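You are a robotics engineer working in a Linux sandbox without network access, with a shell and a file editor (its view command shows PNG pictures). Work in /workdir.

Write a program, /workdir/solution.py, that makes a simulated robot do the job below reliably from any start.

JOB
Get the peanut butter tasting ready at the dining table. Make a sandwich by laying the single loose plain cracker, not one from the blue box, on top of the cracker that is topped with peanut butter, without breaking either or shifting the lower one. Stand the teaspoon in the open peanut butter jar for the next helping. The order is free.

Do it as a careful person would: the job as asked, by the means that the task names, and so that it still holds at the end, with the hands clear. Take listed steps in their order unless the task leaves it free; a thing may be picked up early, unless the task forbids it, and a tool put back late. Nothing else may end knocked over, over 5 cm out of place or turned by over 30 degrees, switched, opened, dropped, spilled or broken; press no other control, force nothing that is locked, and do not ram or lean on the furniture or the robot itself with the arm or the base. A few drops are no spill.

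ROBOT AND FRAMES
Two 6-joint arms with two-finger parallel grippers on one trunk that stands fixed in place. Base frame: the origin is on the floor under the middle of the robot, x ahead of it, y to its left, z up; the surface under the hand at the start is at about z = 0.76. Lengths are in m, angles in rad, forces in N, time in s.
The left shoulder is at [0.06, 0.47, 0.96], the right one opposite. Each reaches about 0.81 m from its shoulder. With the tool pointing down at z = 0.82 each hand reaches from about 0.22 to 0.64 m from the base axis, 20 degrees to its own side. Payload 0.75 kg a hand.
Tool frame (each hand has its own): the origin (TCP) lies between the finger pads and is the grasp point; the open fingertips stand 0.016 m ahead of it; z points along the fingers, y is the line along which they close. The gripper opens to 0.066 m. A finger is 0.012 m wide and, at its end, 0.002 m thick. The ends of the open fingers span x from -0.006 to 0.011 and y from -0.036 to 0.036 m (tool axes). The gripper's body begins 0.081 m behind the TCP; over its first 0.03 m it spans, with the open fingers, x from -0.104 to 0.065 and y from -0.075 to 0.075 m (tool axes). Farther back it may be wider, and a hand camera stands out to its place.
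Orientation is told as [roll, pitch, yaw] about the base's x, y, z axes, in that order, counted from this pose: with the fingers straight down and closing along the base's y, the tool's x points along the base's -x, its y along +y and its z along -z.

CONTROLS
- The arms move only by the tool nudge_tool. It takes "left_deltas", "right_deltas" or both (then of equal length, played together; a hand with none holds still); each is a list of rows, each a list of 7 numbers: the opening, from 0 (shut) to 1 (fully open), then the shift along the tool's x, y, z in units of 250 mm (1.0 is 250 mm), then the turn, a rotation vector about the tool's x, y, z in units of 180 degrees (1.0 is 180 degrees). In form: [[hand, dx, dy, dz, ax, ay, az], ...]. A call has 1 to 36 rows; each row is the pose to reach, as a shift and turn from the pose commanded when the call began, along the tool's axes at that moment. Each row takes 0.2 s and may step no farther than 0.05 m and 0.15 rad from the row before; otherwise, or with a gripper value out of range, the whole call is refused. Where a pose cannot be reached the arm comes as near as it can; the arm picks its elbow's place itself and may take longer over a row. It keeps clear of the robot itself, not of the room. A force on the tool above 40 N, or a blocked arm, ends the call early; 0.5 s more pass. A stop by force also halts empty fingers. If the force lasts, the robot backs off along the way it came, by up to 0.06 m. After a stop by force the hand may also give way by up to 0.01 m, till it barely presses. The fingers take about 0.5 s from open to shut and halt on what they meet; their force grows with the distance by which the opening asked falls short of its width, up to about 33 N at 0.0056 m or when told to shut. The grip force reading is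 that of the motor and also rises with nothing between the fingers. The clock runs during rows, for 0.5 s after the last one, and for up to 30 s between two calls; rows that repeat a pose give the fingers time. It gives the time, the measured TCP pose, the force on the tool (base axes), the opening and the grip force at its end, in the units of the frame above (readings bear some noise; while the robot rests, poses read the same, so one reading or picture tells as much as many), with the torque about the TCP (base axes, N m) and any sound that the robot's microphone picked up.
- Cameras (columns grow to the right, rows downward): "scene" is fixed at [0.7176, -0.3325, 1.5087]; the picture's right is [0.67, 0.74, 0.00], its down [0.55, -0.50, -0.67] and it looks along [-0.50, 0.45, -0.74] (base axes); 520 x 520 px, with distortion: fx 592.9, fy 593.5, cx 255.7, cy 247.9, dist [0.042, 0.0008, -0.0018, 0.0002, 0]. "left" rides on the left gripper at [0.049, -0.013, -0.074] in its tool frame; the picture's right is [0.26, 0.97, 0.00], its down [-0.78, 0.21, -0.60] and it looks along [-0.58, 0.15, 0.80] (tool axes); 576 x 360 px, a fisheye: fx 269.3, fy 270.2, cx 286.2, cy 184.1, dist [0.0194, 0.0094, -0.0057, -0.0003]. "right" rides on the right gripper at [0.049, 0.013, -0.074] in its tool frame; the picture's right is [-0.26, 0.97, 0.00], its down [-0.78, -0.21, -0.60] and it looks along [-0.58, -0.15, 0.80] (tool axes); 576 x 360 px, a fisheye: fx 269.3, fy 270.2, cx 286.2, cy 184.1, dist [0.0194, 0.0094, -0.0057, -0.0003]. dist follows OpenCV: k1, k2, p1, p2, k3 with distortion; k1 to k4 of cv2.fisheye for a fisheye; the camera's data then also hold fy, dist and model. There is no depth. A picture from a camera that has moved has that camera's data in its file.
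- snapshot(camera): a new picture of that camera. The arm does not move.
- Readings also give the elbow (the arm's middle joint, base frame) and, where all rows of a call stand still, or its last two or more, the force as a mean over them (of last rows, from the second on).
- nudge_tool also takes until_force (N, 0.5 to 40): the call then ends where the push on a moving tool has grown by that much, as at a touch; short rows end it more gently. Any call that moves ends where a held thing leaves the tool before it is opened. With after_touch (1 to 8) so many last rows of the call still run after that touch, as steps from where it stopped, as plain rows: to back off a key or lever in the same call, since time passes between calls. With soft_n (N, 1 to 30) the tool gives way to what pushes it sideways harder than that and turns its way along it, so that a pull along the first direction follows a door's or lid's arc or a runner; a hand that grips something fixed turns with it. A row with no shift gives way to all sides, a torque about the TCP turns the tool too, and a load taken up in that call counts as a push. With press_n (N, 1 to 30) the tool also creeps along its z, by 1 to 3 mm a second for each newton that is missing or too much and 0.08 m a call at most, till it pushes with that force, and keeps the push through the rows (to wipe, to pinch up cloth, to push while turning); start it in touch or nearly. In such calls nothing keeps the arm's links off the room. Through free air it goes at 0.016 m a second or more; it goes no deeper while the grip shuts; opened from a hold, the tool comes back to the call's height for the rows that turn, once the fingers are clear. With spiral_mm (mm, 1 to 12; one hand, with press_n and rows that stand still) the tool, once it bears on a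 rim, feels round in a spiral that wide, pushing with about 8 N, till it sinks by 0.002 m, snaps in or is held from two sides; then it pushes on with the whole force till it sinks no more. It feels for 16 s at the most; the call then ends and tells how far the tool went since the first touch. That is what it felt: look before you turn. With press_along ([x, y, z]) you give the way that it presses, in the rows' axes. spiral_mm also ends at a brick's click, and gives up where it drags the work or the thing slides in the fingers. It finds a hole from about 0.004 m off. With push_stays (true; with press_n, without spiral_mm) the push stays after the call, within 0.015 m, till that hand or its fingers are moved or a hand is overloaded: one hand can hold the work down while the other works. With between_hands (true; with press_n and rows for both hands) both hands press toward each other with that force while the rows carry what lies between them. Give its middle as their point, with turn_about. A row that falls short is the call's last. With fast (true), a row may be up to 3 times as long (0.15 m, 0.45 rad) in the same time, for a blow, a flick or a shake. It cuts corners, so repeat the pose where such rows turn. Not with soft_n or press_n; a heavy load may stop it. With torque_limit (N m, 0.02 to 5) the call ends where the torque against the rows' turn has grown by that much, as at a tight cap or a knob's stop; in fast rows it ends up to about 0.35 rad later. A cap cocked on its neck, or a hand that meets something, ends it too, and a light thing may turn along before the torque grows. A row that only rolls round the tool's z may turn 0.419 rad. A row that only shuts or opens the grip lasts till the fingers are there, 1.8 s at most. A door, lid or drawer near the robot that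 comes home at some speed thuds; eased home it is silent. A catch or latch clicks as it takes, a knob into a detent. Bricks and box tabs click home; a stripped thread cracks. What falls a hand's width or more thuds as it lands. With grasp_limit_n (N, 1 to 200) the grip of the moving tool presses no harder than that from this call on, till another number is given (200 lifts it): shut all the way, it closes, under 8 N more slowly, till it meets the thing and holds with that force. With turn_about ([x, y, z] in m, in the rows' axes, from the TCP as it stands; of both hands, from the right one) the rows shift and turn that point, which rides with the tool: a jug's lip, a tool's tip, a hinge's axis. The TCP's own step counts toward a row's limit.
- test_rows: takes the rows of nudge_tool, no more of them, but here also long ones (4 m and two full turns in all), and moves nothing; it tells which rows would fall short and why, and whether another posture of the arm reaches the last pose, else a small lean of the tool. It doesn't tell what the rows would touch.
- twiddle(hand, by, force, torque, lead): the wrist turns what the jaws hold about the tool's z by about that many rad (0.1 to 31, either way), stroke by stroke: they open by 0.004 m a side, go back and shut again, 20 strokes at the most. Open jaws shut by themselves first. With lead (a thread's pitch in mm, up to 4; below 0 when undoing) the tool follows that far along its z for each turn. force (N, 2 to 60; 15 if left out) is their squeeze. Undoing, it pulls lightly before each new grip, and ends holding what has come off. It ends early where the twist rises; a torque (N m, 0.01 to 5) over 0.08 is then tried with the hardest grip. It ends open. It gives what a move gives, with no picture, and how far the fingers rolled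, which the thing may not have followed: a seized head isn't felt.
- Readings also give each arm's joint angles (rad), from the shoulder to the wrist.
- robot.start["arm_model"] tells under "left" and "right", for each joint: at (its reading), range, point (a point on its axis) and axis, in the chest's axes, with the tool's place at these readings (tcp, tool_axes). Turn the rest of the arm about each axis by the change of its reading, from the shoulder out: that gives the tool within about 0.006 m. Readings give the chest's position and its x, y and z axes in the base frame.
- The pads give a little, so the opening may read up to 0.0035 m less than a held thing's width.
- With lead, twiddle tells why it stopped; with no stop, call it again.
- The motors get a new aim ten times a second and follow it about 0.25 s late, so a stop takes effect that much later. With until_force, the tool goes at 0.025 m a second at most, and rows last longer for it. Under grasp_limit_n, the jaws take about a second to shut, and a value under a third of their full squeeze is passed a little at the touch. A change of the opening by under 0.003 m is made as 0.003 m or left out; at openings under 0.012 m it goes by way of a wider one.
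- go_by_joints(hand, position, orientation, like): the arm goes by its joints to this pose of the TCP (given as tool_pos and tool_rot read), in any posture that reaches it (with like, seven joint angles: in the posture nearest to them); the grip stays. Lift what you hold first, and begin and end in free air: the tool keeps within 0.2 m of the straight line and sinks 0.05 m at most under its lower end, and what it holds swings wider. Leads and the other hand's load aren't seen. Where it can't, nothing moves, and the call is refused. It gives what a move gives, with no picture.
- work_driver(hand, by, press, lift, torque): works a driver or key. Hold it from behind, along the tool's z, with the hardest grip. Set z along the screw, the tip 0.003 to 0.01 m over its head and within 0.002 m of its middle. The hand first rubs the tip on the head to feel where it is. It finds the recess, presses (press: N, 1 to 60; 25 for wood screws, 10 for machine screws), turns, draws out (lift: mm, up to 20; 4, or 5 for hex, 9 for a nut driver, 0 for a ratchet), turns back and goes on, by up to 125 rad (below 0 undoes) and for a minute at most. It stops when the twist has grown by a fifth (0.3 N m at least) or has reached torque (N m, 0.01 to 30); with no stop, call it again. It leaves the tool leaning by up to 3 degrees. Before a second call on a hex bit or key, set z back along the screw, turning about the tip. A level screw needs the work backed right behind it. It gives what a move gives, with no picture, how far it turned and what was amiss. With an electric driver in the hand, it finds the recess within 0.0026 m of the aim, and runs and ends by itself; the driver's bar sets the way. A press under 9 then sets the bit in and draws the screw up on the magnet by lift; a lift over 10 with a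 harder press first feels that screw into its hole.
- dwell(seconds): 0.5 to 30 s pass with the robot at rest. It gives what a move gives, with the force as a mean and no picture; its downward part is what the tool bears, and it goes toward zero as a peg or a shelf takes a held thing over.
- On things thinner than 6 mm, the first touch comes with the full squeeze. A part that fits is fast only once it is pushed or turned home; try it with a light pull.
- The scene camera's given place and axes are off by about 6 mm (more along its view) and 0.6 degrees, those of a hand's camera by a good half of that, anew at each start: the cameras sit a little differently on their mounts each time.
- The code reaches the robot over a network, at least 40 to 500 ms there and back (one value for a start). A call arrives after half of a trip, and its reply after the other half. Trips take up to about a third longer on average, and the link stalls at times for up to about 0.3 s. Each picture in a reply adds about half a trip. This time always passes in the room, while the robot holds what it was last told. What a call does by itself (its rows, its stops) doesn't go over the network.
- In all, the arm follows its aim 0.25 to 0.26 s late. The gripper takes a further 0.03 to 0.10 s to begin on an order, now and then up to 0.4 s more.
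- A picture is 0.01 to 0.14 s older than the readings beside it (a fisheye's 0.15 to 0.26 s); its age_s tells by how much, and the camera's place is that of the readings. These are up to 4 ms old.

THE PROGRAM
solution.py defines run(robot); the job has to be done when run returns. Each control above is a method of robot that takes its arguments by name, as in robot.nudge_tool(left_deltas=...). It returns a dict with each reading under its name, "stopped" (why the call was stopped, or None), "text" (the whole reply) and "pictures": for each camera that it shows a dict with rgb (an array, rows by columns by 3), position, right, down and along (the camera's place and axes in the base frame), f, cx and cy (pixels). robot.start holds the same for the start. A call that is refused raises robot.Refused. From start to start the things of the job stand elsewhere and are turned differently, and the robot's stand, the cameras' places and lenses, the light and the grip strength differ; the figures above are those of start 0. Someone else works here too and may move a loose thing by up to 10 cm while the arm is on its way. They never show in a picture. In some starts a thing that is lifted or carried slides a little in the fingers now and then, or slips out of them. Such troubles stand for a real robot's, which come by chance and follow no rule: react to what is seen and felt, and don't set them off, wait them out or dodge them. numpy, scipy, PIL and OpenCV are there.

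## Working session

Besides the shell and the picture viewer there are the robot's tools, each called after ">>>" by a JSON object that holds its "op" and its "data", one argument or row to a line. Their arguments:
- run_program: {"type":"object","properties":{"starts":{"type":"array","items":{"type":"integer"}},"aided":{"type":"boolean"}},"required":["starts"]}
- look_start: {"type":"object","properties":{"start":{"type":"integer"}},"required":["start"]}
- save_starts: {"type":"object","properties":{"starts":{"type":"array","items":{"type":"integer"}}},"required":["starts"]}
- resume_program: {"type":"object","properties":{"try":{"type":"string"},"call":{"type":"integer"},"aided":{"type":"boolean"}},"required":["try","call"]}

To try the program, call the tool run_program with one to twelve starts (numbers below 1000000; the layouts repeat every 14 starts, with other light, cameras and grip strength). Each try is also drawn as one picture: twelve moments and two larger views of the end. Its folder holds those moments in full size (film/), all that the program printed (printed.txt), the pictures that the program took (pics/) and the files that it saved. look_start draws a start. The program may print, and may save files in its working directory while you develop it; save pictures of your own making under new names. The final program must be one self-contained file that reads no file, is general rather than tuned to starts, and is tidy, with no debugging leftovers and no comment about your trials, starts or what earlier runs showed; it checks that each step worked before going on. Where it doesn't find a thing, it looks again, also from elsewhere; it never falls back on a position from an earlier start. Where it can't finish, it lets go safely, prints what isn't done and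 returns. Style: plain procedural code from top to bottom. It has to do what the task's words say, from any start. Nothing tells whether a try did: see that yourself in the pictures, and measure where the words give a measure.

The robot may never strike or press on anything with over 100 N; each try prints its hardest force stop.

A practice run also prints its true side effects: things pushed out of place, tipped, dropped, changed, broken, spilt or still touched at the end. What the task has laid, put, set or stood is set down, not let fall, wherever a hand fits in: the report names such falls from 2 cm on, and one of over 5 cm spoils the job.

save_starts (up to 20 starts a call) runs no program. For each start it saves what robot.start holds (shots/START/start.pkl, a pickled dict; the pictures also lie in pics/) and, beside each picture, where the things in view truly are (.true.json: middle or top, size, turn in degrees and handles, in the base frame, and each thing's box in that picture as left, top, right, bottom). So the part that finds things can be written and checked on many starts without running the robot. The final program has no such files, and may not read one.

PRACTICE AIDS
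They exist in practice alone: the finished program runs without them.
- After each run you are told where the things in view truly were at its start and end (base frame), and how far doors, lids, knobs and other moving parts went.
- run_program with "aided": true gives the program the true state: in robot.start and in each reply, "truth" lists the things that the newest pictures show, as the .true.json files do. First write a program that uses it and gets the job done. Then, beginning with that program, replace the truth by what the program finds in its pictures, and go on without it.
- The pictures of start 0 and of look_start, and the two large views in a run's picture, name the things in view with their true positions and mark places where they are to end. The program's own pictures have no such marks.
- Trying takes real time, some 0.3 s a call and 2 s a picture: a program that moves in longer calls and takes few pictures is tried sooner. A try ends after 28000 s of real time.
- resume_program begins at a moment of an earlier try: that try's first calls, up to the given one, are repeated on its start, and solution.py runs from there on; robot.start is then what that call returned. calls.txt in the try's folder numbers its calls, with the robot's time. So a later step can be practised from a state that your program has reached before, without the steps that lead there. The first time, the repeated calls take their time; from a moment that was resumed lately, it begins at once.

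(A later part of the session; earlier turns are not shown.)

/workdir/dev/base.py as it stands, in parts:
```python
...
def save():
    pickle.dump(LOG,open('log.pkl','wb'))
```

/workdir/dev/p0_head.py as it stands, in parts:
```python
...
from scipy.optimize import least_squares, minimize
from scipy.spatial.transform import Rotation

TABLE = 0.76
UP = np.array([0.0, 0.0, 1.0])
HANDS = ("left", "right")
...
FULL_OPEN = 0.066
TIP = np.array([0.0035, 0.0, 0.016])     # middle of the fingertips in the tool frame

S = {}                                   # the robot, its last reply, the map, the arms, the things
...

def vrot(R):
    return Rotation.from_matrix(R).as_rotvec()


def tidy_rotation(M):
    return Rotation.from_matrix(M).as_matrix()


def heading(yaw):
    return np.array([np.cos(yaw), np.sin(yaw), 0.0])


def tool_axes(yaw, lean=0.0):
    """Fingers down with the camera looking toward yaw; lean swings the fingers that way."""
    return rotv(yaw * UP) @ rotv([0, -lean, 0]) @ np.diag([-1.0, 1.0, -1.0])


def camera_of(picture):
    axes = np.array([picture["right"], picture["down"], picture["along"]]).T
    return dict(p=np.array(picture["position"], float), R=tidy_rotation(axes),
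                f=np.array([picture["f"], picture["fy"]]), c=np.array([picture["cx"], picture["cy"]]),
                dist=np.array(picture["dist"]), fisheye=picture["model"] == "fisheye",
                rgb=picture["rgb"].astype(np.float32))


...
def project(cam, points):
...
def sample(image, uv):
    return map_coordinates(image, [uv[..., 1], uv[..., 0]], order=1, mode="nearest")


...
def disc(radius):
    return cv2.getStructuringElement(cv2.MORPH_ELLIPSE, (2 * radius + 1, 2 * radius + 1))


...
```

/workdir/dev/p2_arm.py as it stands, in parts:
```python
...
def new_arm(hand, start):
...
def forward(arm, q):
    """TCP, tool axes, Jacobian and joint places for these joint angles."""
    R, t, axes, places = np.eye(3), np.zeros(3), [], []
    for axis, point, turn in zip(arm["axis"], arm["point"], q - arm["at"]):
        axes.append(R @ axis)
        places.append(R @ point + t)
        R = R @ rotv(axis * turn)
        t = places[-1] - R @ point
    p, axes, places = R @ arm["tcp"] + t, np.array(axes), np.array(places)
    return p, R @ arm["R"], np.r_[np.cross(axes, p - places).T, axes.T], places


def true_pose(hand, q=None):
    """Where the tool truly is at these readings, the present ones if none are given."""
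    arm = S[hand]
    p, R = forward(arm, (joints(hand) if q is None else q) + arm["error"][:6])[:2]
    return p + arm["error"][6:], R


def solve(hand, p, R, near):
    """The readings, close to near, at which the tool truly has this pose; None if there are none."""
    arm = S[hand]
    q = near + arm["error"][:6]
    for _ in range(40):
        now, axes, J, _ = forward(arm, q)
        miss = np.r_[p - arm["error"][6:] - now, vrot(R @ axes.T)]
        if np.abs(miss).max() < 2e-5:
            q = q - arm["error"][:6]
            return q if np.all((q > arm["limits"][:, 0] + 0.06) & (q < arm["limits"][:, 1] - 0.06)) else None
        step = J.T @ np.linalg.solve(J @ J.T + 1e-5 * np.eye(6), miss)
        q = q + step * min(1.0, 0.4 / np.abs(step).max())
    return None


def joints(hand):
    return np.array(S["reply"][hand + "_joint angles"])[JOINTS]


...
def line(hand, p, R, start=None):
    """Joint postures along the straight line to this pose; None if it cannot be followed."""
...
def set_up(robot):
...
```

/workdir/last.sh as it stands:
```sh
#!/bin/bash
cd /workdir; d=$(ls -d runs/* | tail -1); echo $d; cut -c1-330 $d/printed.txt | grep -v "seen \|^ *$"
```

>>> {"op": "run_program", "data": {
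  "starts": [0],
  "aided": true
}}

```text
start 0: the program ran to its end; ended at 89 s after 68 calls; force stops 0; side effects: none; picture: runs/018_start0/film.png
truly, at the start (base frame, m): plain cracker middle [0.316, -0.064, 0.762], turned -11.0 degrees; topped cracker middle [0.471, -0.136, 0.762], turned 169.0 degrees; teaspoon middle [0.282, 0.154, 0.767], turned -85.0 degrees; peanut butter jar middle [0.448, 0.139, 0.808], turned 26.0 degrees; mini pumpkin middle [0.39, -0.428, 0.957], turned -160.0 degrees; peanut butter dollop middle [0.47, -0.136, 0.769]; browning dial middle [0.37, -0.357, 0.809], turned to 100.0 degrees (shut 0.0, open 250.0); frozen button middle [0.443, -0.374, 0.837], slid to -0.0 (shut 0.0, open 0.002); reheat button middle [0.443, -0.374, 0.813], slid to -0.0 (shut 0.0, open 0.002); jar lid middle [0.599, 0.044, 0.77], turned 180.0 degrees; cancel button middle [0.443, -0.374, 0.789], slid to -0.0 (shut 0.0, open 0.002); toaster lever middle [0.392, -0.478, 0.865], slid to -0.0 (shut 0.0, open 0.06); silk flower bunch middle [0.374, -0.555, 1.049], turned 180.0 degrees; snack plate middle [0.565, 0.385, 0.77], turned 180.0 degrees
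truly, at the end (base frame, m): plain cracker middle [0.316, -0.064, 0.762], turned -11.0 degrees; topped cracker middle [0.471, -0.136, 0.762], turned 169.0 degrees; teaspoon middle [0.463, 0.143, 0.829], turned -165.0 degrees; peanut butter jar middle [0.448, 0.139, 0.808], turned 26.0 degrees; jar lid middle [0.599, 0.044, 0.77], turned 180.0 degrees; mini pumpkin middle [0.39, -0.428, 0.957], turned -160.0 degrees; peanut butter dollop middle [0.47, -0.136, 0.769]; silk flower bunch middle [0.374, -0.555, 1.049], turned 180.0 degrees; snack plate middle [0.565, 0.385, 0.77], turned 180.0 degrees; browning dial middle [0.37, -0.357, 0.809], turned to 100.0 degrees (shut 0.0, open 250.0); tasting card middle [0.67, -0.018, 0.76], its own corners [[0.766, 0.028, 0.76], [0.597, 0.06, 0.76], [0.574, -0.064, 0.76], [0.743, -0.096, 0.76]], 100% lying open; vase middle [0.38, -0.549, 0.976], turned 180.0 degrees; toaster lever middle [0.392, -0.478, 0.865], slid to -0.0 (shut 0.0, open 0.06); frozen button middle [0.443, -0.374, 0.837], slid to -0.0 (shut 0.0, open 0.002); reheat button middle [0.443, -0.374, 0.813], slid to -0.0 (shut 0.0, open 0.002); toaster middle [0.388, -0.501, 0.841], turned 172.0 degrees
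truly, parts that move: browning dial turns from 0 (shut) to 250 (open) degrees: 100 at the start, 100 to 100 on the way, 100 at the end; frozen button slides from 0 (shut) to 2 (open) mm: -0 at the start, -0 to -0 on the way, -0 at the end; reheat button slides from 0 (shut) to 2 (open) mm: -0 at the start, -0 to -0 on the way, -0 at the end; cancel button slides from 0 (shut) to 2 (open) mm: -0 at the start, -0 to -0 on the way, -0 at the end; toaster lever slides from 0 (shut) to 60 (open) mm: -0 at the start, -0 to -0 on the way, -0 at the end

[72|61]    seen left 28 [ 0.2  0.2 -0.2] [-0.1  0.1  0. ] err [-18.7  -7.6   3.9  48.8   8.9 -36.1  -2.8  -1.8  -2.6]
[72|62] open [443.1 137.6 862.5] 0.0296 [-0.4, 0.4, -3.0] None | {'centre': [0.463, 0.143, 0.829], 'yaw': -165.0, 'tilt': 70, 'foot_top_z': [0.761, 0.897], 'handles': [[0.469, 0.145, 0.847]]} [0.448, 0.139, 0.808] 0
[77|64]    seen left 37 [ 0.5 -0.3  0.4] [-0. -0. -0.] err [-20.2  -6.8   2.9  47.3   8.1 -36.3  -2.9  -2.   -2.2]
[77|65] back [379.6 125.8 912.7] 0.0296 [6.8, -13.5, -5.7] None | {'centre': [0.463, 0.143, 0.829], 'yaw': -165.0, 'tilt': 70, 'foot_top_z': [0.761, 0.897], 'handles': [[0.469, 0.145, 0.847]]} [0.448, 0.139, 0.808] 0
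[77|67]    seen left 37 [-0.7  0.6  0.8] [0.1 0.  0.1] err [-19.5  -6.3   1.5  48.8  10.6 -38.3  -3.4  -1.2  -1.6]
[77|68] end [378.9 126.6 913.5] 0.0296 [6.8, -13.5, -5.7] None | {'centre': [0.463, 0.143, 0.829], 'yaw': -165.0, 'tilt': 70, 'foot_top_z': [0.761, 0.897], 'handles': [[0.469, 0.145, 0.847]]} [0.448, 0.139, 0.808] 0
```

```bash
cd /workdir; sed -i 's/cut -c1-260/cut -c1-330/' last.sh; ./last.sh
```

```text
runs/018_start0
[7|1]    settle [-2.3 -2.9  5.3] [ 1.1 -0.6  0.3] [5.4, 10.1, 6.1]
[16|3]    settle [ 0.2 -1.4  1.6] [-0.4 -0.3 -0.2] [0.4, -2.9, 4.5]
[16|5] high [278.6 177.2 866.1] 0.0331 [0.4, -2.9, 4.5] None | {'centre': [0.282, 0.154, 0.767], 'yaw': -85.0, 'tilt': 0, 'foot_top_z': [0.76, 0.774], 'handles': [[0.28, 0.173, 0.767]]} [0.448, 0.139, 0.808] 0
[20|6]    settle [ 1.  -1.4  1.8] [-0.1 -0.2 -0.2] [2.2, -2.4, 5.5]
[22|7]    settle [ 0.1 -0.2  0.9] [0.2 0.2 0.2] [-0.2, 0.3, 2.9]
[22|9] low [276.2 181.9 789.2] 0.0331 [-0.2, 0.3, 2.9] None | {'centre': [0.282, 0.154, 0.767], 'yaw': -85.0, 'tilt': 0, 'foot_top_z': [0.76, 0.774], 'handles': [[0.28, 0.173, 0.767]]} [0.448, 0.139, 0.808] 0
[26|13] down [276.7 181.  763.1] 0.0324 [-12.3, 12.7, 15.9] None | {'centre': [0.282, 0.154, 0.767], 'yaw': -85.0, 'tilt': 0, 'foot_top_z': [0.76, 0.774], 'handles': [[0.28, 0.173, 0.767]]} [0.448, 0.139, 0.808] 0
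[29|17] shut [276.7 179.8 763.9] 0.0066 [2.6, -0.2, -1.8] None | {'centre': [0.282, 0.154, 0.767], 'yaw': -85.0, 'tilt': 3, 'foot_top_z': [0.759, 0.776], 'handles': [[0.281, 0.173, 0.767]]} [0.448, 0.139, 0.808] 0
[32|20] lift [277.7 181.2 805.2] 0.0066 [-0.8, -2.7, -8.4] None | {'centre': [0.283, 0.155, 0.809], 'yaw': -86.0, 'tilt': 4, 'foot_top_z': [0.801, 0.817], 'handles': [[0.282, 0.175, 0.809]]} [0.448, 0.139, 0.808] 0
[38|21] [[  70.5  -19.6  216.8   47.5   80.9 -112.4]
 [  80.    -8.9  198.8   13.2   89.7 -107.6]
 [  89.     1.6  184.3  -16.6   98.7 -109.5]
 [  96.8   11.3  174.2  -44.   105.3 -116.2]
 [ 102.7   19.7  169.1  -70.6  107.9 -124.9]
 [ 106.1   26.5  168.8  -98.2  106.2 -133.2]]
[47|25] over [437.1 131.5 979. ] 0.0066 [0.7, 1.0, 4.3] None | {'centre': [0.44, 0.134, 0.952], 'yaw': 49.0, 'tilt': 90, 'foot_top_z': [0.882, 1.022], 'handles': [[0.44, 0.134, 0.971]]} [0.448, 0.139, 0.808] 0
[50|28] 0.97 [442.2 136.1 964.4] 0.0066 [-0.6, -4.1, 6.4] None | {'centre': [0.445, 0.139, 0.937], 'yaw': -11.0, 'tilt': 91, 'foot_top_z': [0.867, 1.007], 'handles': [[0.445, 0.139, 0.957]]} [0.448, 0.139, 0.808] 0
[52|31] 0.95 [441.7 138.8 944.4] 0.0066 [-4.8, 6.2, 2.1] None | {'centre': [0.444, 0.141, 0.916], 'yaw': 15.0, 'tilt': 90, 'foot_top_z': [0.847, 0.986], 'handles': [[0.444, 0.141, 0.936]]} [0.448, 0.139, 0.808] 0
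[54|34] 0.94 [442.3 138.3 934.3] 0.0066 [0.6, -3.2, 4.6] None | {'centre': [0.445, 0.141, 0.907], 'yaw': 0.0, 'tilt': 91, 'foot_top_z': [0.837, 0.977], 'handles': [[0.445, 0.141, 0.927]]} [0.448, 0.139, 0.808] 0
[56|37] 0.93 [443.  137.6 925.4] 0.0066 [0.4, -3.4, 5.5] None | {'centre': [0.446, 0.14, 0.898], 'yaw': -3.0, 'tilt': 91, 'foot_top_z': [0.828, 0.968], 'handles': [[0.446, 0.14, 0.918]]} [0.448, 0.139, 0.808] 0
[58|40] 0.92 [443.4 137.5 915.9] 0.0066 [1.1, -4.5, 5.8] None | {'centre': [0.445, 0.14, 0.887], 'yaw': -14.0, 'tilt': 91, 'foot_top_z': [0.817, 0.957], 'handles': [[0.445, 0.141, 0.907]]} [0.448, 0.139, 0.808] 0
[60|43] 0.91 [443.9 138.1 904. ] 0.0066 [1.5, -2.9, 5.4] None | {'centre': [0.446, 0.14, 0.876], 'yaw': -11.0, 'tilt': 91, 'foot_top_z': [0.806, 0.946], 'handles': [[0.446, 0.14, 0.896]]} [0.448, 0.139, 0.808] 0
[62|46] 0.9 [442.7 137.2 895.9] 0.0066 [1.5, -3.2, 5.9] None | {'centre': [0.445, 0.139, 0.868], 'yaw': -6.0, 'tilt': 91, 'foot_top_z': [0.798, 0.938], 'handles': [[0.445, 0.139, 0.887]]} [0.448, 0.139, 0.808] 0
[64|49] 0.89 [442.2 136.8 885.7] 0.0066 [1.5, -3.8, 5.6] None | {'centre': [0.444, 0.139, 0.858], 'yaw': -4.0, 'tilt': 91, 'foot_top_z': [0.788, 0.928], 'handles': [[0.444, 0.139, 0.877]]} [0.448, 0.139, 0.808] 0
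[66|52] 0.88 [442.1 136.4 876.4] 0.0066 [0.9, -4.2, 4.6] None | {'centre': [0.444, 0.139, 0.848], 'yaw': -11.0, 'tilt': 91, 'foot_top_z': [0.778, 0.918], 'handles': [[0.444, 0.139, 0.868]]} [0.448, 0.139, 0.808] 0
[68|55] 0.87 [442.6 137.2 867.4] 0.0066 [0.6, -3.1, 5.3] None | {'centre': [0.444, 0.139, 0.839], 'yaw': -3.0, 'tilt': 91, 'foot_top_z': [0.769, 0.909], 'handles': [[0.444, 0.139, 0.858]]} [0.448, 0.139, 0.808] 0
[69|58] 0.865 [442.7 137.5 862.2] 0.0066 [0.3, -3.2, 4.3] None | {'centre': [0.445, 0.139, 0.834], 'yaw': -3.0, 'tilt': 91, 'foot_top_z': [0.764, 0.904], 'handles': [[0.445, 0.139, 0.853]]} [0.448, 0.139, 0.808] 0
[72|62] open [443.1 137.6 862.5] 0.0296 [-0.4, 0.4, -3.0] None | {'centre': [0.463, 0.143, 0.829], 'yaw': -165.0, 'tilt': 70, 'foot_top_z': [0.761, 0.897], 'handles': [[0.469, 0.145, 0.847]]} [0.448, 0.139, 0.808] 0
[77|65] back [379.6 125.8 912.7] 0.0296 [6.8, -13.5, -5.7] None | {'centre': [0.463, 0.143, 0.829], 'yaw': -165.0, 'tilt': 70, 'foot_top_z': [0.761, 0.897], 'handles': [[0.469, 0.145, 0.847]]} [0.448, 0.139, 0.808] 0
[77|68] end [378.9 126.6 913.5] 0.0296 [6.8, -13.5, -5.7] None | {'centre': [0.463, 0.143, 0.829], 'yaw': -165.0, 'tilt': 70, 'foot_top_z': [0.761, 0.897], 'handles': [[0.469, 0.145, 0.847]]} [0.448, 0.139, 0.808] 0
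```

```bash
cd /workdir; ls runs/018_start0/pics | grep png | tr '\n' ' '; cat > dev/mont.py <<'EOF'
import sys,glob
from PIL import Image, ImageDraw
d=sys.argv[1]; fs=sorted(glob.glob(d+'/pics/*.png'))
sel=sys.argv[2:]
if sel and sel[0].startswith('i'): fs=[fs[int(x.lstrip('i'))] for x in sel]
elif sel: fs=[f for f in fs if any(f.split('/')[-1].startswith(x) for x in sel)]
n=len(fs); cols=min(n,3) if n<=9 else 4; W=Image.new('RGB',(576*cols,360*((n+cols-1)//cols)))
for k,f in enumerate(fs):
    im=Image.open(f).convert('RGB')
    if im.size[1]>360: im=im.crop((0,120,520,480))
    ImageDraw.Draw(im).text((3,3),f.split('/')[-1],fill=(255,0,0)); W.paste(im,((k%cols)*576,(k//cols)*360))
if cols==4: W=W.resize((W.size[0]*3//4,W.size[1]*3//4),Image.LANCZOS)
W.save('/workdir/pics/a.png')
EOF
python3 dev/mont.py runs/018_start0 i3 i5 i9 i11 i13 i14 i-6 i-4 i-3
```

```text
000_left.png 000_right.png 000_scene.png 006_left.png 007_scene.png 010_left.png 011_scene.png 014_left.png 015_scene.png 018_left.png 019_scene.png 021_left.png 022_scene.png 028_left.png 029_scene.png 031_left.png 032_scene.png 034_left.png 035_scene.png 037_left.png 038_scene.png 040_left.png 041_scene.png 043_left.png 044_scene.png 046_left.png 047_scene.png 049_left.png 050_scene.png 052_left.png 053_scene.png 055_left.png 056_scene.png 058_left.png 059_scene.png 061_left.png 062_scene.png 065_left.png 066_scene.png 068_left.png 069_scene.png 072_left.png 073_scene.png 
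```

View /workdir/pics/a.png

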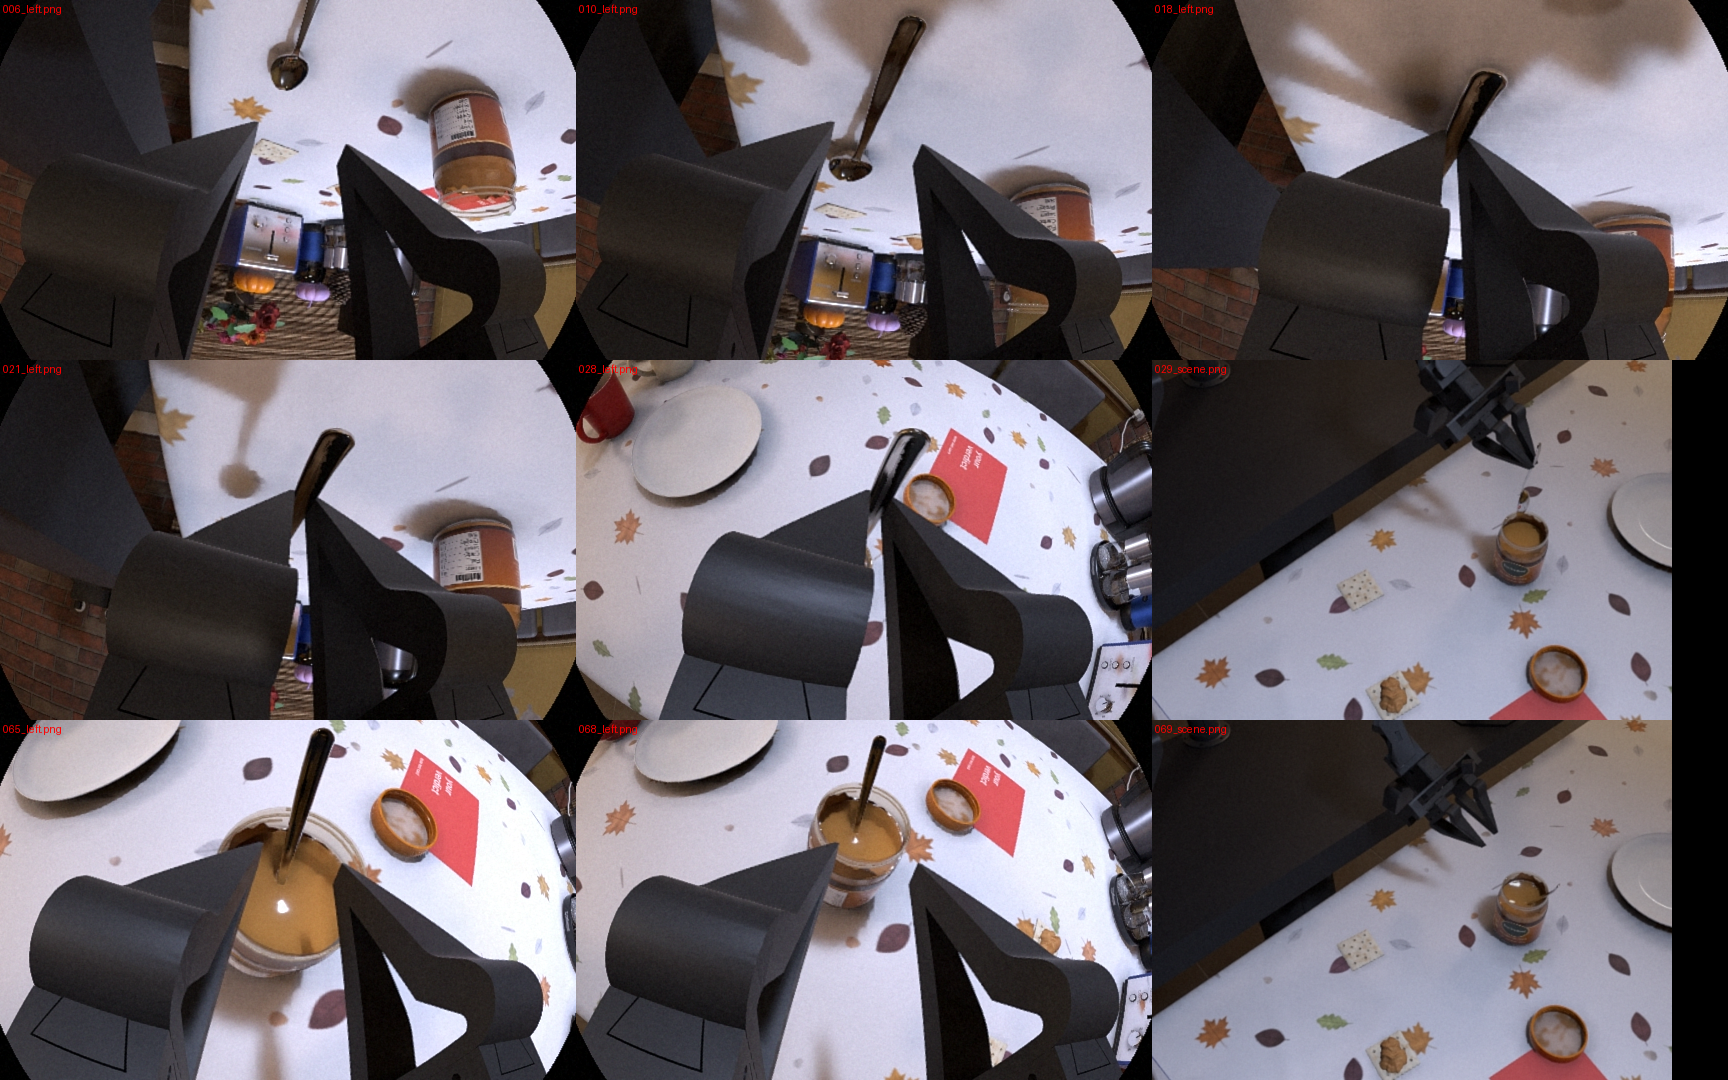

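```bash
cd /workdir; python3 - <<'EOF'
exec(open('dev/p0_head.py').read())
import pickle
from PIL import Image
out=[]
for s in (0,3,5,8,11,20):
    st=pickle.load(open(f'shots/{s}/start.pkl','rb')); c=camera_of(st['pictures']['scene']); im=(255*(c['rgb']/255)**0.5).astype(np.uint8).copy()
    for x,z,col in ((0.15,0.833,(255,0,0)),(0.21,0.76,(0,255,0)),(0.10,0.833,(255,255,0))):
        uv=project(c,np.array([[x,y,z] for y in np.linspace(-0.6,0.6,40)]))
        for u in uv: cv2.circle(im,tuple(int(v) for v in u),1,col,-1)
    print(s,c['p']); out.append(im)
Image.fromarray(np.vstack([np.hstack(out[:3]),np.hstack(out[3:])])).save('pics/a.png')
EOF
```

```text
0 [ 0.7176 -0.3325  1.5087]
3 [ 0.7464 -0.38    1.5516]
5 [ 0.8826 -0.2138  1.4992]
8 [ 0.8331 -0.4636  1.4035]
11 [-0.2785 -0.411   1.3468]
20 [0.7791 0.2444 1.5352]
```

View /workdir/pics/a.png

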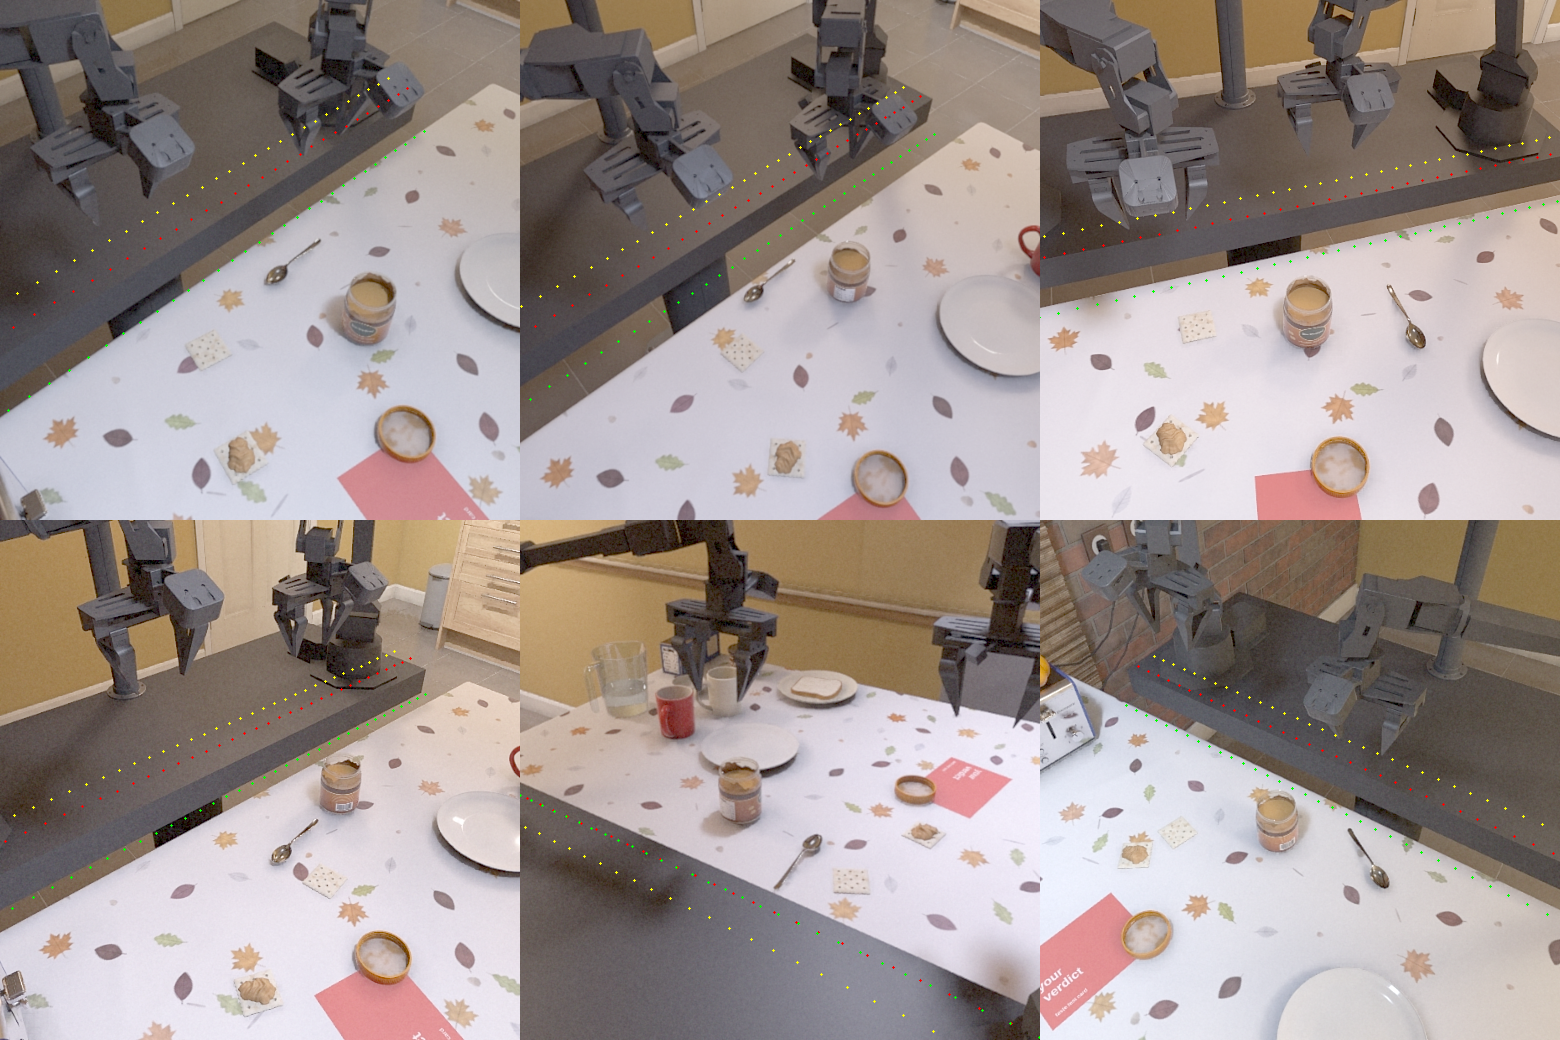

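```bash
cd /workdir/dev; python3 - <<'EOF'
exec(open('p0_head.py').read()); exec(open('p1_map.py').read()); exec(open('p2_arm.py').read())
import pickle
np.set_printoptions(precision=3,suppress=True,linewidth=200)
st=pickle.load(open('../shots/0/start.pkl','rb'))
for h in HANDS:
    a=new_arm(h,st); print(h,a['limits'].T,a['axis'],a['point'],a['tcp'],sep='\n')
    p,R,J,pl=forward(a,a['at']); print((pl-p)@R)
    for e in (0,0.2,0.4,0.6,0.8,1.0,2.0,2.5,3.0):
        q=a['at'].copy(); q[2]=e; pl=forward(a,q)[3]; print(e,np.linalg.norm(pl[4]-pl[1]).round(3),end='; ')
    print()
EOF
```

```text
left
[[-3.054 -1.815  0.035 -3.054 -1.833 -3.054]
 [ 3.054  1.222  3.107  3.054  2.199  3.054]]
[[ 0.     0.    -1.   ]
 [ 0.774  0.634  0.   ]
 [ 0.774  0.634  0.   ]
 [-0.633  0.774  0.01 ]
 [ 0.774  0.634 -0.001]
 [ 0.009 -0.01   1.   ]]
[[0.06  0.47  0.912]
 [0.06  0.47  0.96 ]
 [0.131 0.383 1.245]
 [0.258 0.228 1.243]
 [0.321 0.151 1.242]
 [0.32  0.152 1.137]]
[0.32  0.153 1.042]
[[ 0.259  0.316  0.135]
 [ 0.259  0.316  0.087]
 [ 0.19   0.232 -0.199]
 [ 0.063  0.077 -0.199]
 [-0.    -0.    -0.2  ]
 [ 0.     0.    -0.095]]
0 0.603; 0.2 0.606; 0.4 0.603; 0.6 0.594; 0.8 0.578; 1.0 0.558; 2.0 0.376; 2.5 0.246; 3.0 0.102; 
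right
[[-3.054 -1.815  0.035 -3.054 -1.833 -3.054]
 [ 3.054  1.222  3.107  3.054  2.199  3.054]]
[[ 0.     0.     1.   ]
 [-0.864  0.504  0.   ]
 [-0.864  0.504  0.   ]
 [ 0.503  0.861  0.079]
 [-0.864  0.504  0.001]
 [-0.007 -0.01  -1.   ]]
[[ 0.06  -0.47   0.912]
 [ 0.06  -0.47   0.96 ]
 [ 0.115 -0.376  1.246]
 [ 0.216 -0.204  1.262]
 [ 0.266 -0.118  1.27 ]
 [ 0.265 -0.119  1.165]]
[ 0.265 -0.12   1.07 ]
[[ 0.204 -0.349  0.163]
 [ 0.204 -0.349  0.115]
 [ 0.151 -0.258 -0.172]
 [ 0.05  -0.086 -0.191]
 [-0.    -0.    -0.2  ]
 [-0.     0.    -0.095]]
0 0.603; 0.2 0.606; 0.4 0.603; 0.6 0.594; 0.8 0.578; 1.0 0.558; 2.0 0.376; 2.5 0.246; 3.0 0.102; 
```

```bash
cd /workdir/dev; python3 - <<'EOF'
s=open('p0_head.py').read()
s=s.replace('''def vrot(R):
    return Rotation.from_matrix(R).as_rotvec()
''','''def vrot(R):
    v = np.array([R[2, 1] - R[1, 2], R[0, 2] - R[2, 0], R[1, 0] - R[0, 1]]) / 2
    sine, cosine = np.linalg.norm(v), (np.trace(R) - 1) / 2
    if cosine < -0.9:
        return Rotation.from_matrix(R).as_rotvec()
    return v * np.arctan2(sine, cosine) / max(sine, 1e-12)


def cross(a, b):
    return a[..., [1, 2, 0]] * b[..., [2, 0, 1]] - a[..., [2, 0, 1]] * b[..., [1, 2, 0]]


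def wrap(angle, period=2 * np.pi):
    return (angle + period / 2) % period - period / 2
''')
s=s.replace('''TIP = np.array([0.0035, 0.0, 0.016])     # middle of the fingertips in the tool frame
''','''TIP = np.array([0.0037, 0.0, 0.016])     # middle of the fingertips in the tool frame
WRIST = np.array([0.0, 0.0, -0.2])       # where the three wrist axes meet, in the tool frame
''')
open('p0_head.py','w').write(s)
s=open('p2_arm.py').read()
s=s.replace("np.cross(","cross(")
a=s.index("def solve("); b=s.index("def joints(")
s=s[:a]+'''def solve(hand, p, R, near=None):
    """The readings at which the tool truly has this pose, with the elbow up and the wrist bent
    the usual way; None if there are none. near is a first guess."""
    arm = S[hand]
    wrist = p - arm["error"][6:] + R @ WRIST
    reach = wrist - arm["point"][1]
    if np.linalg.norm(reach) > 0.598:
        return None
    if near is None:
        near = np.array([np.arctan2(reach[1], reach[0]) * arm["axis"][0, 2], 0.0, 1.5, 0.0, 1.3, 0.0])
    q = near + arm["error"][:6]
    for _ in range(40):
        now, axes, J, _ = forward(arm, q)
        miss = np.r_[wrist - now - axes @ WRIST, vrot(R @ axes.T)]
        if np.abs(miss).max() < 2e-5:
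            if wrap(q[4]) < 0:
                q[3:] = q[3] + np.pi, -q[4], q[5] + np.pi
            q = wrap(q - arm["error"][:6])
            usable = np.all((q > arm["limits"][:, 0] + 0.06) & (q < arm["limits"][:, 1] - 0.06))
            return q if usable and q[2] > 0.4 and q[4] > 0.2 else None
        J[:3] += cross(J[3:].T, axes @ WRIST).T
        step = J.T @ np.linalg.solve(J @ J.T + 1e-5 * np.eye(6), miss)
        q = q + np.clip(step, -0.6, 0.6)
    return None


'''+s[b:]
open('p2_arm.py','w').write(s)
EOF
cat > p3_plan.py <<'EOF'
# ---------------------------------------------------------------- keeping clear

JAR_RADIUS, JAR_HEIGHT = 0.036, 0.096
CRACKER = 0.053                          # side of a cracker
DOLLOP_HEIGHT = 0.016                    # top of the peanut butter on the lower cracker
SPOON_HALF = 0.07                        # half the spoon's length
PLATFORM = (0.18, 0.832)                 # front and top of the plate on which the arms stand

BODY = np.array([(x, y, z) for x in np.linspace(-0.104, 0.065, 6) for y in np.linspace(-0.075, 0.075, 5)
                 for z in (-0.081, -0.12)])
FINGER = np.array([(x, y, z) for z, thick, x0, x1 in ((0.016, 0.002, -0.002, 0.009), (-0.004, 0.011, -0.005, 0.013),
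                                                      (-0.03, 0.03, -0.012, 0.02), (-0.055, 0.04, -0.02, 0.025))
                   for x in (x0, x1) for y in (0, thick)])
NOTHING = np.zeros((0, 3))


def arm_shape(hand, q, width, load=NOTHING):
    """Balls that cover fingers and load, then the gripper's body, then the arm: middles and radii."""
    arm = S[hand]
    p, R, _, places = forward(arm, q + arm["error"][:6])
    finger = FINGER + [0, width / 2, 0]
    tool = np.r_[finger, finger * [1, -1, 1], load, BODY]
    links = np.r_[np.linspace(p + R @ WRIST * 0.65, places[4], 3), np.linspace(places[4], places[2], 7)[1:]]
    return np.r_[p + tool @ R.T, links] + arm["error"][6:], np.r_[np.zeros(len(tool)), np.full(len(links), 0.04)]


def obstacles(but):
    """The things on the table as upright cylinders: x, y, radius and height."""
    things = {name: pose for name, pose in S["things"].items() if name not in but}
    sizes = dict(jar=(JAR_RADIUS, JAR_HEIGHT), plain=(0.034, 0.005), topped=(0.034, DOLLOP_HEIGHT),
                 sandwich=(0.038, 0.028), stood=(0.052, 0.14))
    rows = [(*things[name][:2], *sizes[name]) for name in sizes if name in things]
    if "spoon" in things:
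        rows += [(*(things["spoon"][:2] + u * heading(things["spoon"][2])[:2]), radius, 0.014)
                 for u, radius in ((-0.06, 0.01), (-0.04, 0.01), (-0.02, 0.01), (0.0, 0.01), (0.03, 0.015), (0.055, 0.015))]
    return np.array(rows).reshape(-1, 4)


def clearance(hand, q, width, load=NOTHING, but=()):
    """The least gap between this arm and the table, the things, the platform and the other arm."""
    points, radii = arm_shape(hand, q, width, load)
    x, _, z = points.T
    things = obstacles(but)
    aside = np.linalg.norm(points[:, None, :2] - things[:, :2], axis=2) - things[:, 2]
    gaps = np.maximum(aside, z[:, None] - TABLE - things[:, 3]).min(1, initial=1.0)
    gaps = np.minimum(gaps, np.maximum(x - PLATFORM[0], z - PLATFORM[1]))
    body = 2 * len(FINGER) + len(load)
    gaps[body:] = np.minimum(gaps[body:], z[body:] - TABLE - 0.02)
    others, other_radii = S["idle"].get(hand, (np.ones((1, 3)) * 9, np.zeros(1)))
    gaps = np.minimum(gaps, (cdist(points, others) - other_radii).min(1) - 0.04)
    return (gaps - radii).min()


def strain(hand, q):
    """How awkward a posture is: stretched, near a joint's end, or out among the things at the table's right."""
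    limits = S[hand]["limits"]
    ends = np.minimum(q - limits[:, 0], limits[:, 1] - q).min()
    points = arm_shape(hand, q, FULL_OPEN)[0][:-6]
    edge = S["things"]["topped"][1] - 0.17 if "topped" in S["things"] else -0.32
    inside = np.min([points[:, 0] - 0.24, edge - points[:, 1], 1.2 - points[:, 2]], axis=0).max()
    return 2 * max(0, 0.85 - q[2]) + 2 * max(0, 0.6 - q[4]) + 3 * max(0, 0.3 - ends) + 40 * max(0, inside)


def route(hand, start, goal, width, load=NOTHING):
    """Joint postures from one posture to another, rising first and sinking last as far as it takes."""
    def raised(q, rise):
        p, R = true_pose(hand, q)
        return line(hand, p + rise * UP, R, q) if rise else []

    def lowest(q):
        return arm_shape(hand, q, width, load)[0][:, 2].min()

    need = min(0.02, clearance(hand, start, width, load) - 0.003, clearance(hand, goal, width, load) - 0.003)
    floor = min(lowest(start), lowest(goal), TABLE + 0.04) - 0.005
    rises = (0, 0.03, 0.07, 0.12, 0.18)
    ups, downs = [[raised(q, rise) for rise in rises] for q in (start, goal)]
    for i, j in sorted(np.ndindex(5, 5), key=sum):
        if ups[i] is None or downs[j] is None:
            continue
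        a, b = ([start] + ups[i])[-1], ([goal] + downs[j])[-1]
        steps = int(np.max(np.abs(b - a) / [0.04, 0.04, 0.04, 0.09, 0.09, 0.09])) + 2
        path = ups[i] + list(np.linspace(a, b, steps)[1:]) + ([goal] + downs[j])[-2::-1]
        if all(lowest(q) > floor and clearance(hand, q, width, load) > need for q in path):
            return path
    return None


# ---------------------------------------------------------------- choosing how to take hold

HOLD_AT = -0.034                         # where the spoon is held, from its middle toward the bowl
SPOON_OPEN = 0.04


def pinch_point(lean):
    """The lowest point of the leaning fingertips, in the tool frame."""
    return TIP + [0.0052 * np.sign(lean), 0, 0]


def pinch_pose(xy, yaw, lean, height=0.0):
    R = tool_axes(yaw, lean)
    return np.array([xy[0], xy[1], TABLE + height]) - R @ pinch_point(lean), R


def rate(hand, poses, width, load=NOTHING, but=()):
    """The cost of a row of poses and the postures for them; None if one is out of reach or not clear."""
    postures, q = [], None
    for p, R in poses:
        q = solve(hand, p, R, q)
        if q is None or postures and np.abs(q - postures[-1]).max() > 1.5:
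            return None
        postures.append(q)
    gap = min(clearance(hand, q, width, load, but) for q in postures)
    if gap < 0.004:
        return None
    return max(strain(hand, q) for q in postures) + 50 * max(0, 0.02 - gap), postures


def cracker_grips(hand, pose, leans, height, but):
    """The ways to have the fingers at two edges of a cracker at this pose: cost, yaw, lean, postures."""
    grips = []
    for lean in leans:
        for yaw in pose[2] + np.pi / 2 * np.arange(4):
            poses = [pinch_pose(pose, yaw, lean, height + rise) for rise in (0, 0.03)]
            rated = rate(hand, poses, FULL_OPEN, but=but)
            if rated:
                grips.append((rated[0] + (1.5 * lean if lean > 0 else -lean), yaw, lean, rated[1]))
    return sorted(grips, key=lambda grip: grip[0])


def plan_cracker(hands):
    """Hand, yaw and lean with which the plain cracker is best taken and then laid on the other."""
    plans = []
    for hand in hands:
        for lean in np.radians([0, -12, 15, -24, 28, 38]):
            lays = cracker_grips(hand, S["things"]["topped"], [lean], DOLLOP_HEIGHT, ("plain", "topped"))
            for cost, yaw, _, postures in cracker_grips(hand, S["things"]["plain"], [lean], 0, ("plain",)) if lays else []:
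                cost += min(lay[0] + 0.1 * np.abs(lay[3][0] - postures[0]).max() for lay in lays)
                plans.append((cost + 0.1 * np.abs(postures[0] - joints(hand)).max(), hand, yaw, lean))
    return min(plans)[1:] if plans else None


def spoon_in_hand(lean, side):
    """The held point and the way to the bowl in the tool frame; side 1 has the bowl where the camera looks."""
    R = tool_axes(0, lean)
    return pinch_point(lean) + R.T @ UP * 0.006, R.T @ heading(0) * side


def spoon_load(lean, side):
    held, way = spoon_in_hand(lean, side)
    return np.array([held + (u - HOLD_AT) * way + [0, v, 0]
                     for u, v in ((-0.07, 0), (0.01, 0), (0.045, -0.015), (0.045, 0.015), (0.07, 0))])


def spoon_grip_pose(spoon, lean, side, back=0.0):
    p, R = pinch_pose(spoon[:2] + HOLD_AT * heading(spoon[2])[:2], spoon[2] + np.pi * (side < 0), lean)
    return p - back * R[:, 2], R


def dip_pose(jar, lean, side, yaw, slant, height):
    """The tool's pose that has the held spoon's tip at this height over the jar's foot, bowl down."""
    held, way = spoon_in_hand(lean, side)
    R = tool_axes(yaw, lean - side * (np.pi / 2 - slant))
    tip = np.array([jar[0], jar[1], TABLE + height]) + side * 0.04 * slant * heading(yaw)
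    return tip - R @ (held + (SPOON_HALF - HOLD_AT) * way), R


def spoon_dips(hand, lean, side):
    """The ways to stand the held spoon in the jar: cost, yaw, slant, postures."""
    dips = []
    for slant in np.radians([0, 10]):
        for yaw in np.radians(np.arange(0, 360, 20)):
            poses = [dip_pose(S["things"]["jar"], lean, side, yaw, slant, height) for height in (JAR_HEIGHT + 0.03, 0.005)]
            poses.append((poses[1][0] - 0.06 * poses[1][1][:, 2] + 0.01 * UP, poses[1][1]))
            rated = rate(hand, poses, 0.025, but=("spoon", "jar"))
            if rated:
                dips.append((rated[0] + slant, yaw, slant, rated[1]))
    return sorted(dips, key=lambda dip: dip[0])


def plan_spoon(hands):
    """Hand, lean and side with which the spoon is best taken and then stood in the jar."""
    grips = []
    for hand in hands:
        for side, degrees in ((1, 36), (1, 27), (1, 18), (1, 8), (-1, -24), (-1, -14), (-1, 0), (-1, 12)):
            lean = np.radians(degrees)
            poses = [spoon_grip_pose(S["things"]["spoon"], lean, side, back) for back in (0, 0.03, 0.07)]
            rated = rate(hand, poses, SPOON_OPEN, but=("spoon",))
            if rated:
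                grips.append((rated[0] + 0.6 * (0.65 - side * lean) + 0.2 * (side < 0), hand, lean, side, rated[1][0]))
    best = (np.inf, None, None, None)
    for cost, hand, lean, side, q in sorted(grips, key=lambda grip: grip[0]):
        if cost < best[0] - 0.2:
            for dip in spoon_dips(hand, lean, side):
                best = min(best, (cost + dip[0] + 0.1 * np.abs(dip[3][0] - q).max(), hand, lean, side))
    return best[1:] if best[1] else None


EOF
sed -i 's/^from scipy.spatial.transform import Rotation/from scipy.spatial.distance import cdist\nfrom scipy.spatial.transform import Rotation/' p0_head.py
cat > b1.py <<'EOF'
for f in ('p0_head','p1_map','p2_arm','p3_plan'): exec(open(f+'.py').read())
import pickle,json,glob,time,sys
np.set_printoptions(precision=2,suppress=True,linewidth=200)
def dbg(*a): pass
NAMES={'plain cracker':'plain','topped cracker':'topped','teaspoon':'spoon','peanut butter jar':'jar'}
def things(l):
    T={}
    for s in range(l,60,14):
        for f in glob.glob(f'../shots/{s}/pics/*.true.json'):
            for x in json.load(open(f))['things']:
                if x['name'] in NAMES: T[NAMES[x['name']]]=np.array([*x['centre'][:2],np.radians(x['yaw'])])
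    return T
st=pickle.load(open('../shots/0/start.pkl','rb')); S['reply']=st; S['idle']={}
for h in HANDS: S[h]=new_arm(h,st)
if __name__=='__main__':
  for l in range(14):
    S['things']=things(l); t=time.time(); a=plan_cracker(HANDS); t1=time.time(); b=plan_spoon(HANDS)
    d=spoon_dips(*b) if b else []
    print(l,a and (a[0],np.degrees(a[1:])),b and (b[0],round(np.degrees(b[1])),b[2]),len(d),d and (round(d[0][0],2),np.degrees(d[0][1:3]),d[0][3][1]),round(t1-t,1),round(time.time()-t1,1))
EOF
python3 b1.py
```

```text
0 ('right', array([-11.,   0.])) ('left', 36, 1) 20 (np.float64(0.0), array([60.,  0.]), array([0.36, 0.75, 1.34, 0.95, 1.39, 1.05])) 0.1 0.2
1 ('right', array([50.,  0.])) ('left', 18, 1) 18 (np.float64(0.17), array([40., 10.]), array([0.4 , 0.7 , 1.57, 0.9 , 1.58, 0.75])) 0.1 0.1
2 ('right', array([37.,  0.])) ('left', 12, -1) 4 (np.float64(0.17), array([260.,  10.]), array([ 0.37,  0.84,  1.7 ,  1.75,  1.49, -2.55])) 0.1 0.2
3 ('right', array([366.,   0.])) ('left', -14, -1) 17 (np.float64(0.0), array([0., 0.]), array([ 1.25,  0.61,  1.95, -1.7 ,  1.19,  2.55])) 0.1 0.3
4 ('right', array([368.,   0.])) ('right', 27, 1) 17 (np.float64(0.0), array([260.,   0.]), array([0.71, 0.49, 2.01, 2.02, 0.68, 0.66])) 0.1 0.2
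5 ('right', array([358.,   0.])) ('left', 36, 1) 13 (np.float64(0.0), array([60.,  0.]), array([0.71, 0.84, 1.18, 1.04, 1.17, 1.3 ])) 0.1 0.1
6 ('right', array([-16.,   0.])) ('left', 0, -1) 8 (np.float64(0.0), array([260.,   0.]), array([ 0.85,  0.91,  1.52,  2.12,  1.14, -2.54])) 0.1 0.2
7 ('right', array([-18.,  15.])) ('left', 12, -1) 3 (np.float64(0.22), array([260.,  10.]), array([ 0.56,  0.94,  1.47,  1.88,  1.34, -2.45])) 0.1 0.1
8 ('right', array([282., -12.])) ('right', 12, -1) 1 (np.float64(0.51), array([100.,  10.]), array([ 0.94,  1.03,  1.24,  2.16,  1.04, -2.45])) 0.1 0.1
9 ('right', array([11.,  0.])) ('left', 27, 1) 14 (np.float64(0.0), array([80.,  0.]), array([0.47, 0.82, 1.31, 1.29, 1.09, 1.14])) 0.1 0.2
10 ('right', array([19.,  0.])) ('right', 36, 1) 6 (np.float64(0.0), array([280.,   0.]), array([0.93, 0.9 , 1.05, 1.05, 0.75, 1.68])) 0.1 0.1
11 ('right', array([29.,  0.])) ('right', 18, 1) 9 (np.float64(0.17), array([280.,  10.]), array([0.82, 0.82, 1.32, 1.42, 0.8 , 1.23])) 0.1 0.1
12 ('right', array([0., 0.])) ('right', 27, 1) 10 (np.float64(0.0), array([280.,   0.]), array([0.82, 0.74, 1.49, 1.53, 0.79, 1.09])) 0.1 0.1
13 ('right', array([344.,   0.])) ('left', 12, -1) 3 (np.float64(0.17), array([240.,  10.]), array([ 0.4 ,  0.79,  1.83,  1.48,  1.66, -2.63])) 0.1 0.3
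```

```bash
cd /workdir/dev; cat > mkcal.py <<'EOF'
for f in ('p0_head','p1_map','p2_arm'): exec(open(f+'.py').read())
import pickle,json,glob
def dbg(*a): pass
NAMES={'plain cracker':'plain','topped cracker':'topped','teaspoon':'spoon','peanut butter jar':'jar'}
def things(l):
    T={}
    for s in range(l,60,14):
        for f in glob.glob(f'../shots/{s}/pics/*.true.json'):
            for x in json.load(open(f))['things']:
                if x['name'] in NAMES: T[NAMES[x['name']]]=np.array([*x['centre'][:2],np.radians(x['yaw'])])
    return T
class Rb: pass
out={}
for s in range(60):
    r=Rb(); r.start=pickle.load(open(f'../shots/{s}/start.pkl','rb')); cams=set_up(r)
    out[s]=dict(cams=[dict(c,rgb=c['rgb'].astype(np.uint8)) for c in cams],truth=things(s%14))
pickle.dump(out,open('cal2.pkl','wb'))
EOF
time python3 mkcal.py; cat > b2.py <<'EOF'
exec(open('p0_head.py').read())
import pickle
from PIL import Image
C=pickle.load(open('cal2.pkl','rb'))
U=np.arange(-0.085,0.085,0.0005); 
def pts(t,u,v,z): 
    u,v,z=np.broadcast_arrays(u,v,z); c,s=np.cos(t[2]),np.sin(t[2])
    return np.stack([t[0]+u*c-v*s,t[1]+u*s+v*c,TABLE+z],-1)
prof=lambda u: np.interp(u,PU,PZ)
PU=np.arange(-0.07,0.0701,0.01); PZ=np.full(len(PU),0.007)
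views=[]
for s,d in C.items():
    c=d['cams'][0]; g=c['rgb'].astype(np.float32).max(2); back=cv2.morphologyEx(g,cv2.MORPH_CLOSE,disc(14)); dark=1-g/(back+1)
    views.append([c,dark,d['truth']['spoon'].copy(),back])
half=lambda u: np.where(u>0.022,0.0145*np.sqrt(np.maximum(1-((u-0.046)/0.024)**2,0)),np.interp(u,(-0.06,0.01),(0.0042,0.002)))
uu=np.linspace(-0.068,0.068,35)
for it in range(3):
    for w in views:
        c,dark,t,back=w
        def f(x):
            tt=t+[x[0],x[1],x[2]*10]
            i=np.mean([sample(dark,project(c,pts(tt,uu,k*half(uu),prof(uu)))).mean() for k in (-0.6,0,0.6)])
            e=sample(dark,project(c,pts(tt,np.array([-0.074,0.074]),0,prof(np.array([-0.07,0.07]))))).mean()
            return -i+0.2*e+300*np.sum(x**2)
        w[2]=t+minimize(f,np.zeros(3),method='Nelder-Mead',options=dict(initial_simplex=np.r_[np.zeros((1,3)),0.002*np.eye(3)])).x*[1,1,10]
    good=[w for w in views if sample(w[3],project(w[0],pts(w[2],uu,0,0.007))).min()>90]
    Z=np.arange(0.024,-0.01,-0.0005); V=np.arange(-0.022,0.022,0.0005)
    side=np.mean([sample(d,project(c,pts(t,U[None],0,Z[:,None]))) for c,d,t,_ in good],0)
    for k,u in enumerate(PU):
        col=side[:,np.abs(U-np.clip(u,-0.066,0.064))<0.003].mean(1); wv=np.maximum(col-0.75*col.max(),0); PZ[k]=(wv*Z).sum()/wv.sum()
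    print(len(good),(PZ*1000).round(1))
top=np.mean([sample(d,project(c,pts(t,U[None],V[:,None],prof(U)[None]))) for c,d,t,_ in good],0)
for u in PU: 
    col=top[:,np.abs(U-u)<0.002].mean(1); print(round(u*1000),round((col>0.5*col.max()).sum()*0.5,1),col.max().round(2),end=' | ')
Image.fromarray((255-255*np.clip(np.vstack([side,top])*1.4,0,1)).astype(np.uint8)).resize((340*3,156*3)).save('../pics/a.png')
EOF
python3 b2.py
```

```text
60 [5.7 5.6 5.2 5.5 6.4 7.6 8.8 9.7 9.8 8.9 9.4 6.7 4.6 4.3 4.7]
60 [ 4.8  4.7  4.3  4.9  5.9  7.5  8.9 10.  10.4  9.8  8.3  5.4  3.4  2.9
  3.3]
60 [ 4.2  4.3  3.9  4.5  5.6  7.2  8.6  9.9 10.5 10.3  7.7  5.1  3.   2.1
  2.7]
-70 7.5 0.46 | -60 9.0 0.72 | -50 8.5 0.73 | -40 8.5 0.72 | -30 8.0 0.72 | -20 6.5 0.71 | -10 5.5 0.71 | 0 5.0 0.7 | 10 5.5 0.63 | 20 7.0 0.7 | 30 23.5 0.72 | 40 29.5 0.76 | 50 30.0 0.74 | 60 25.0 0.71 | 70 16.5 0.45 | 
real	1m41.977s
user	1m32.182s
sys	0m12.472s
```

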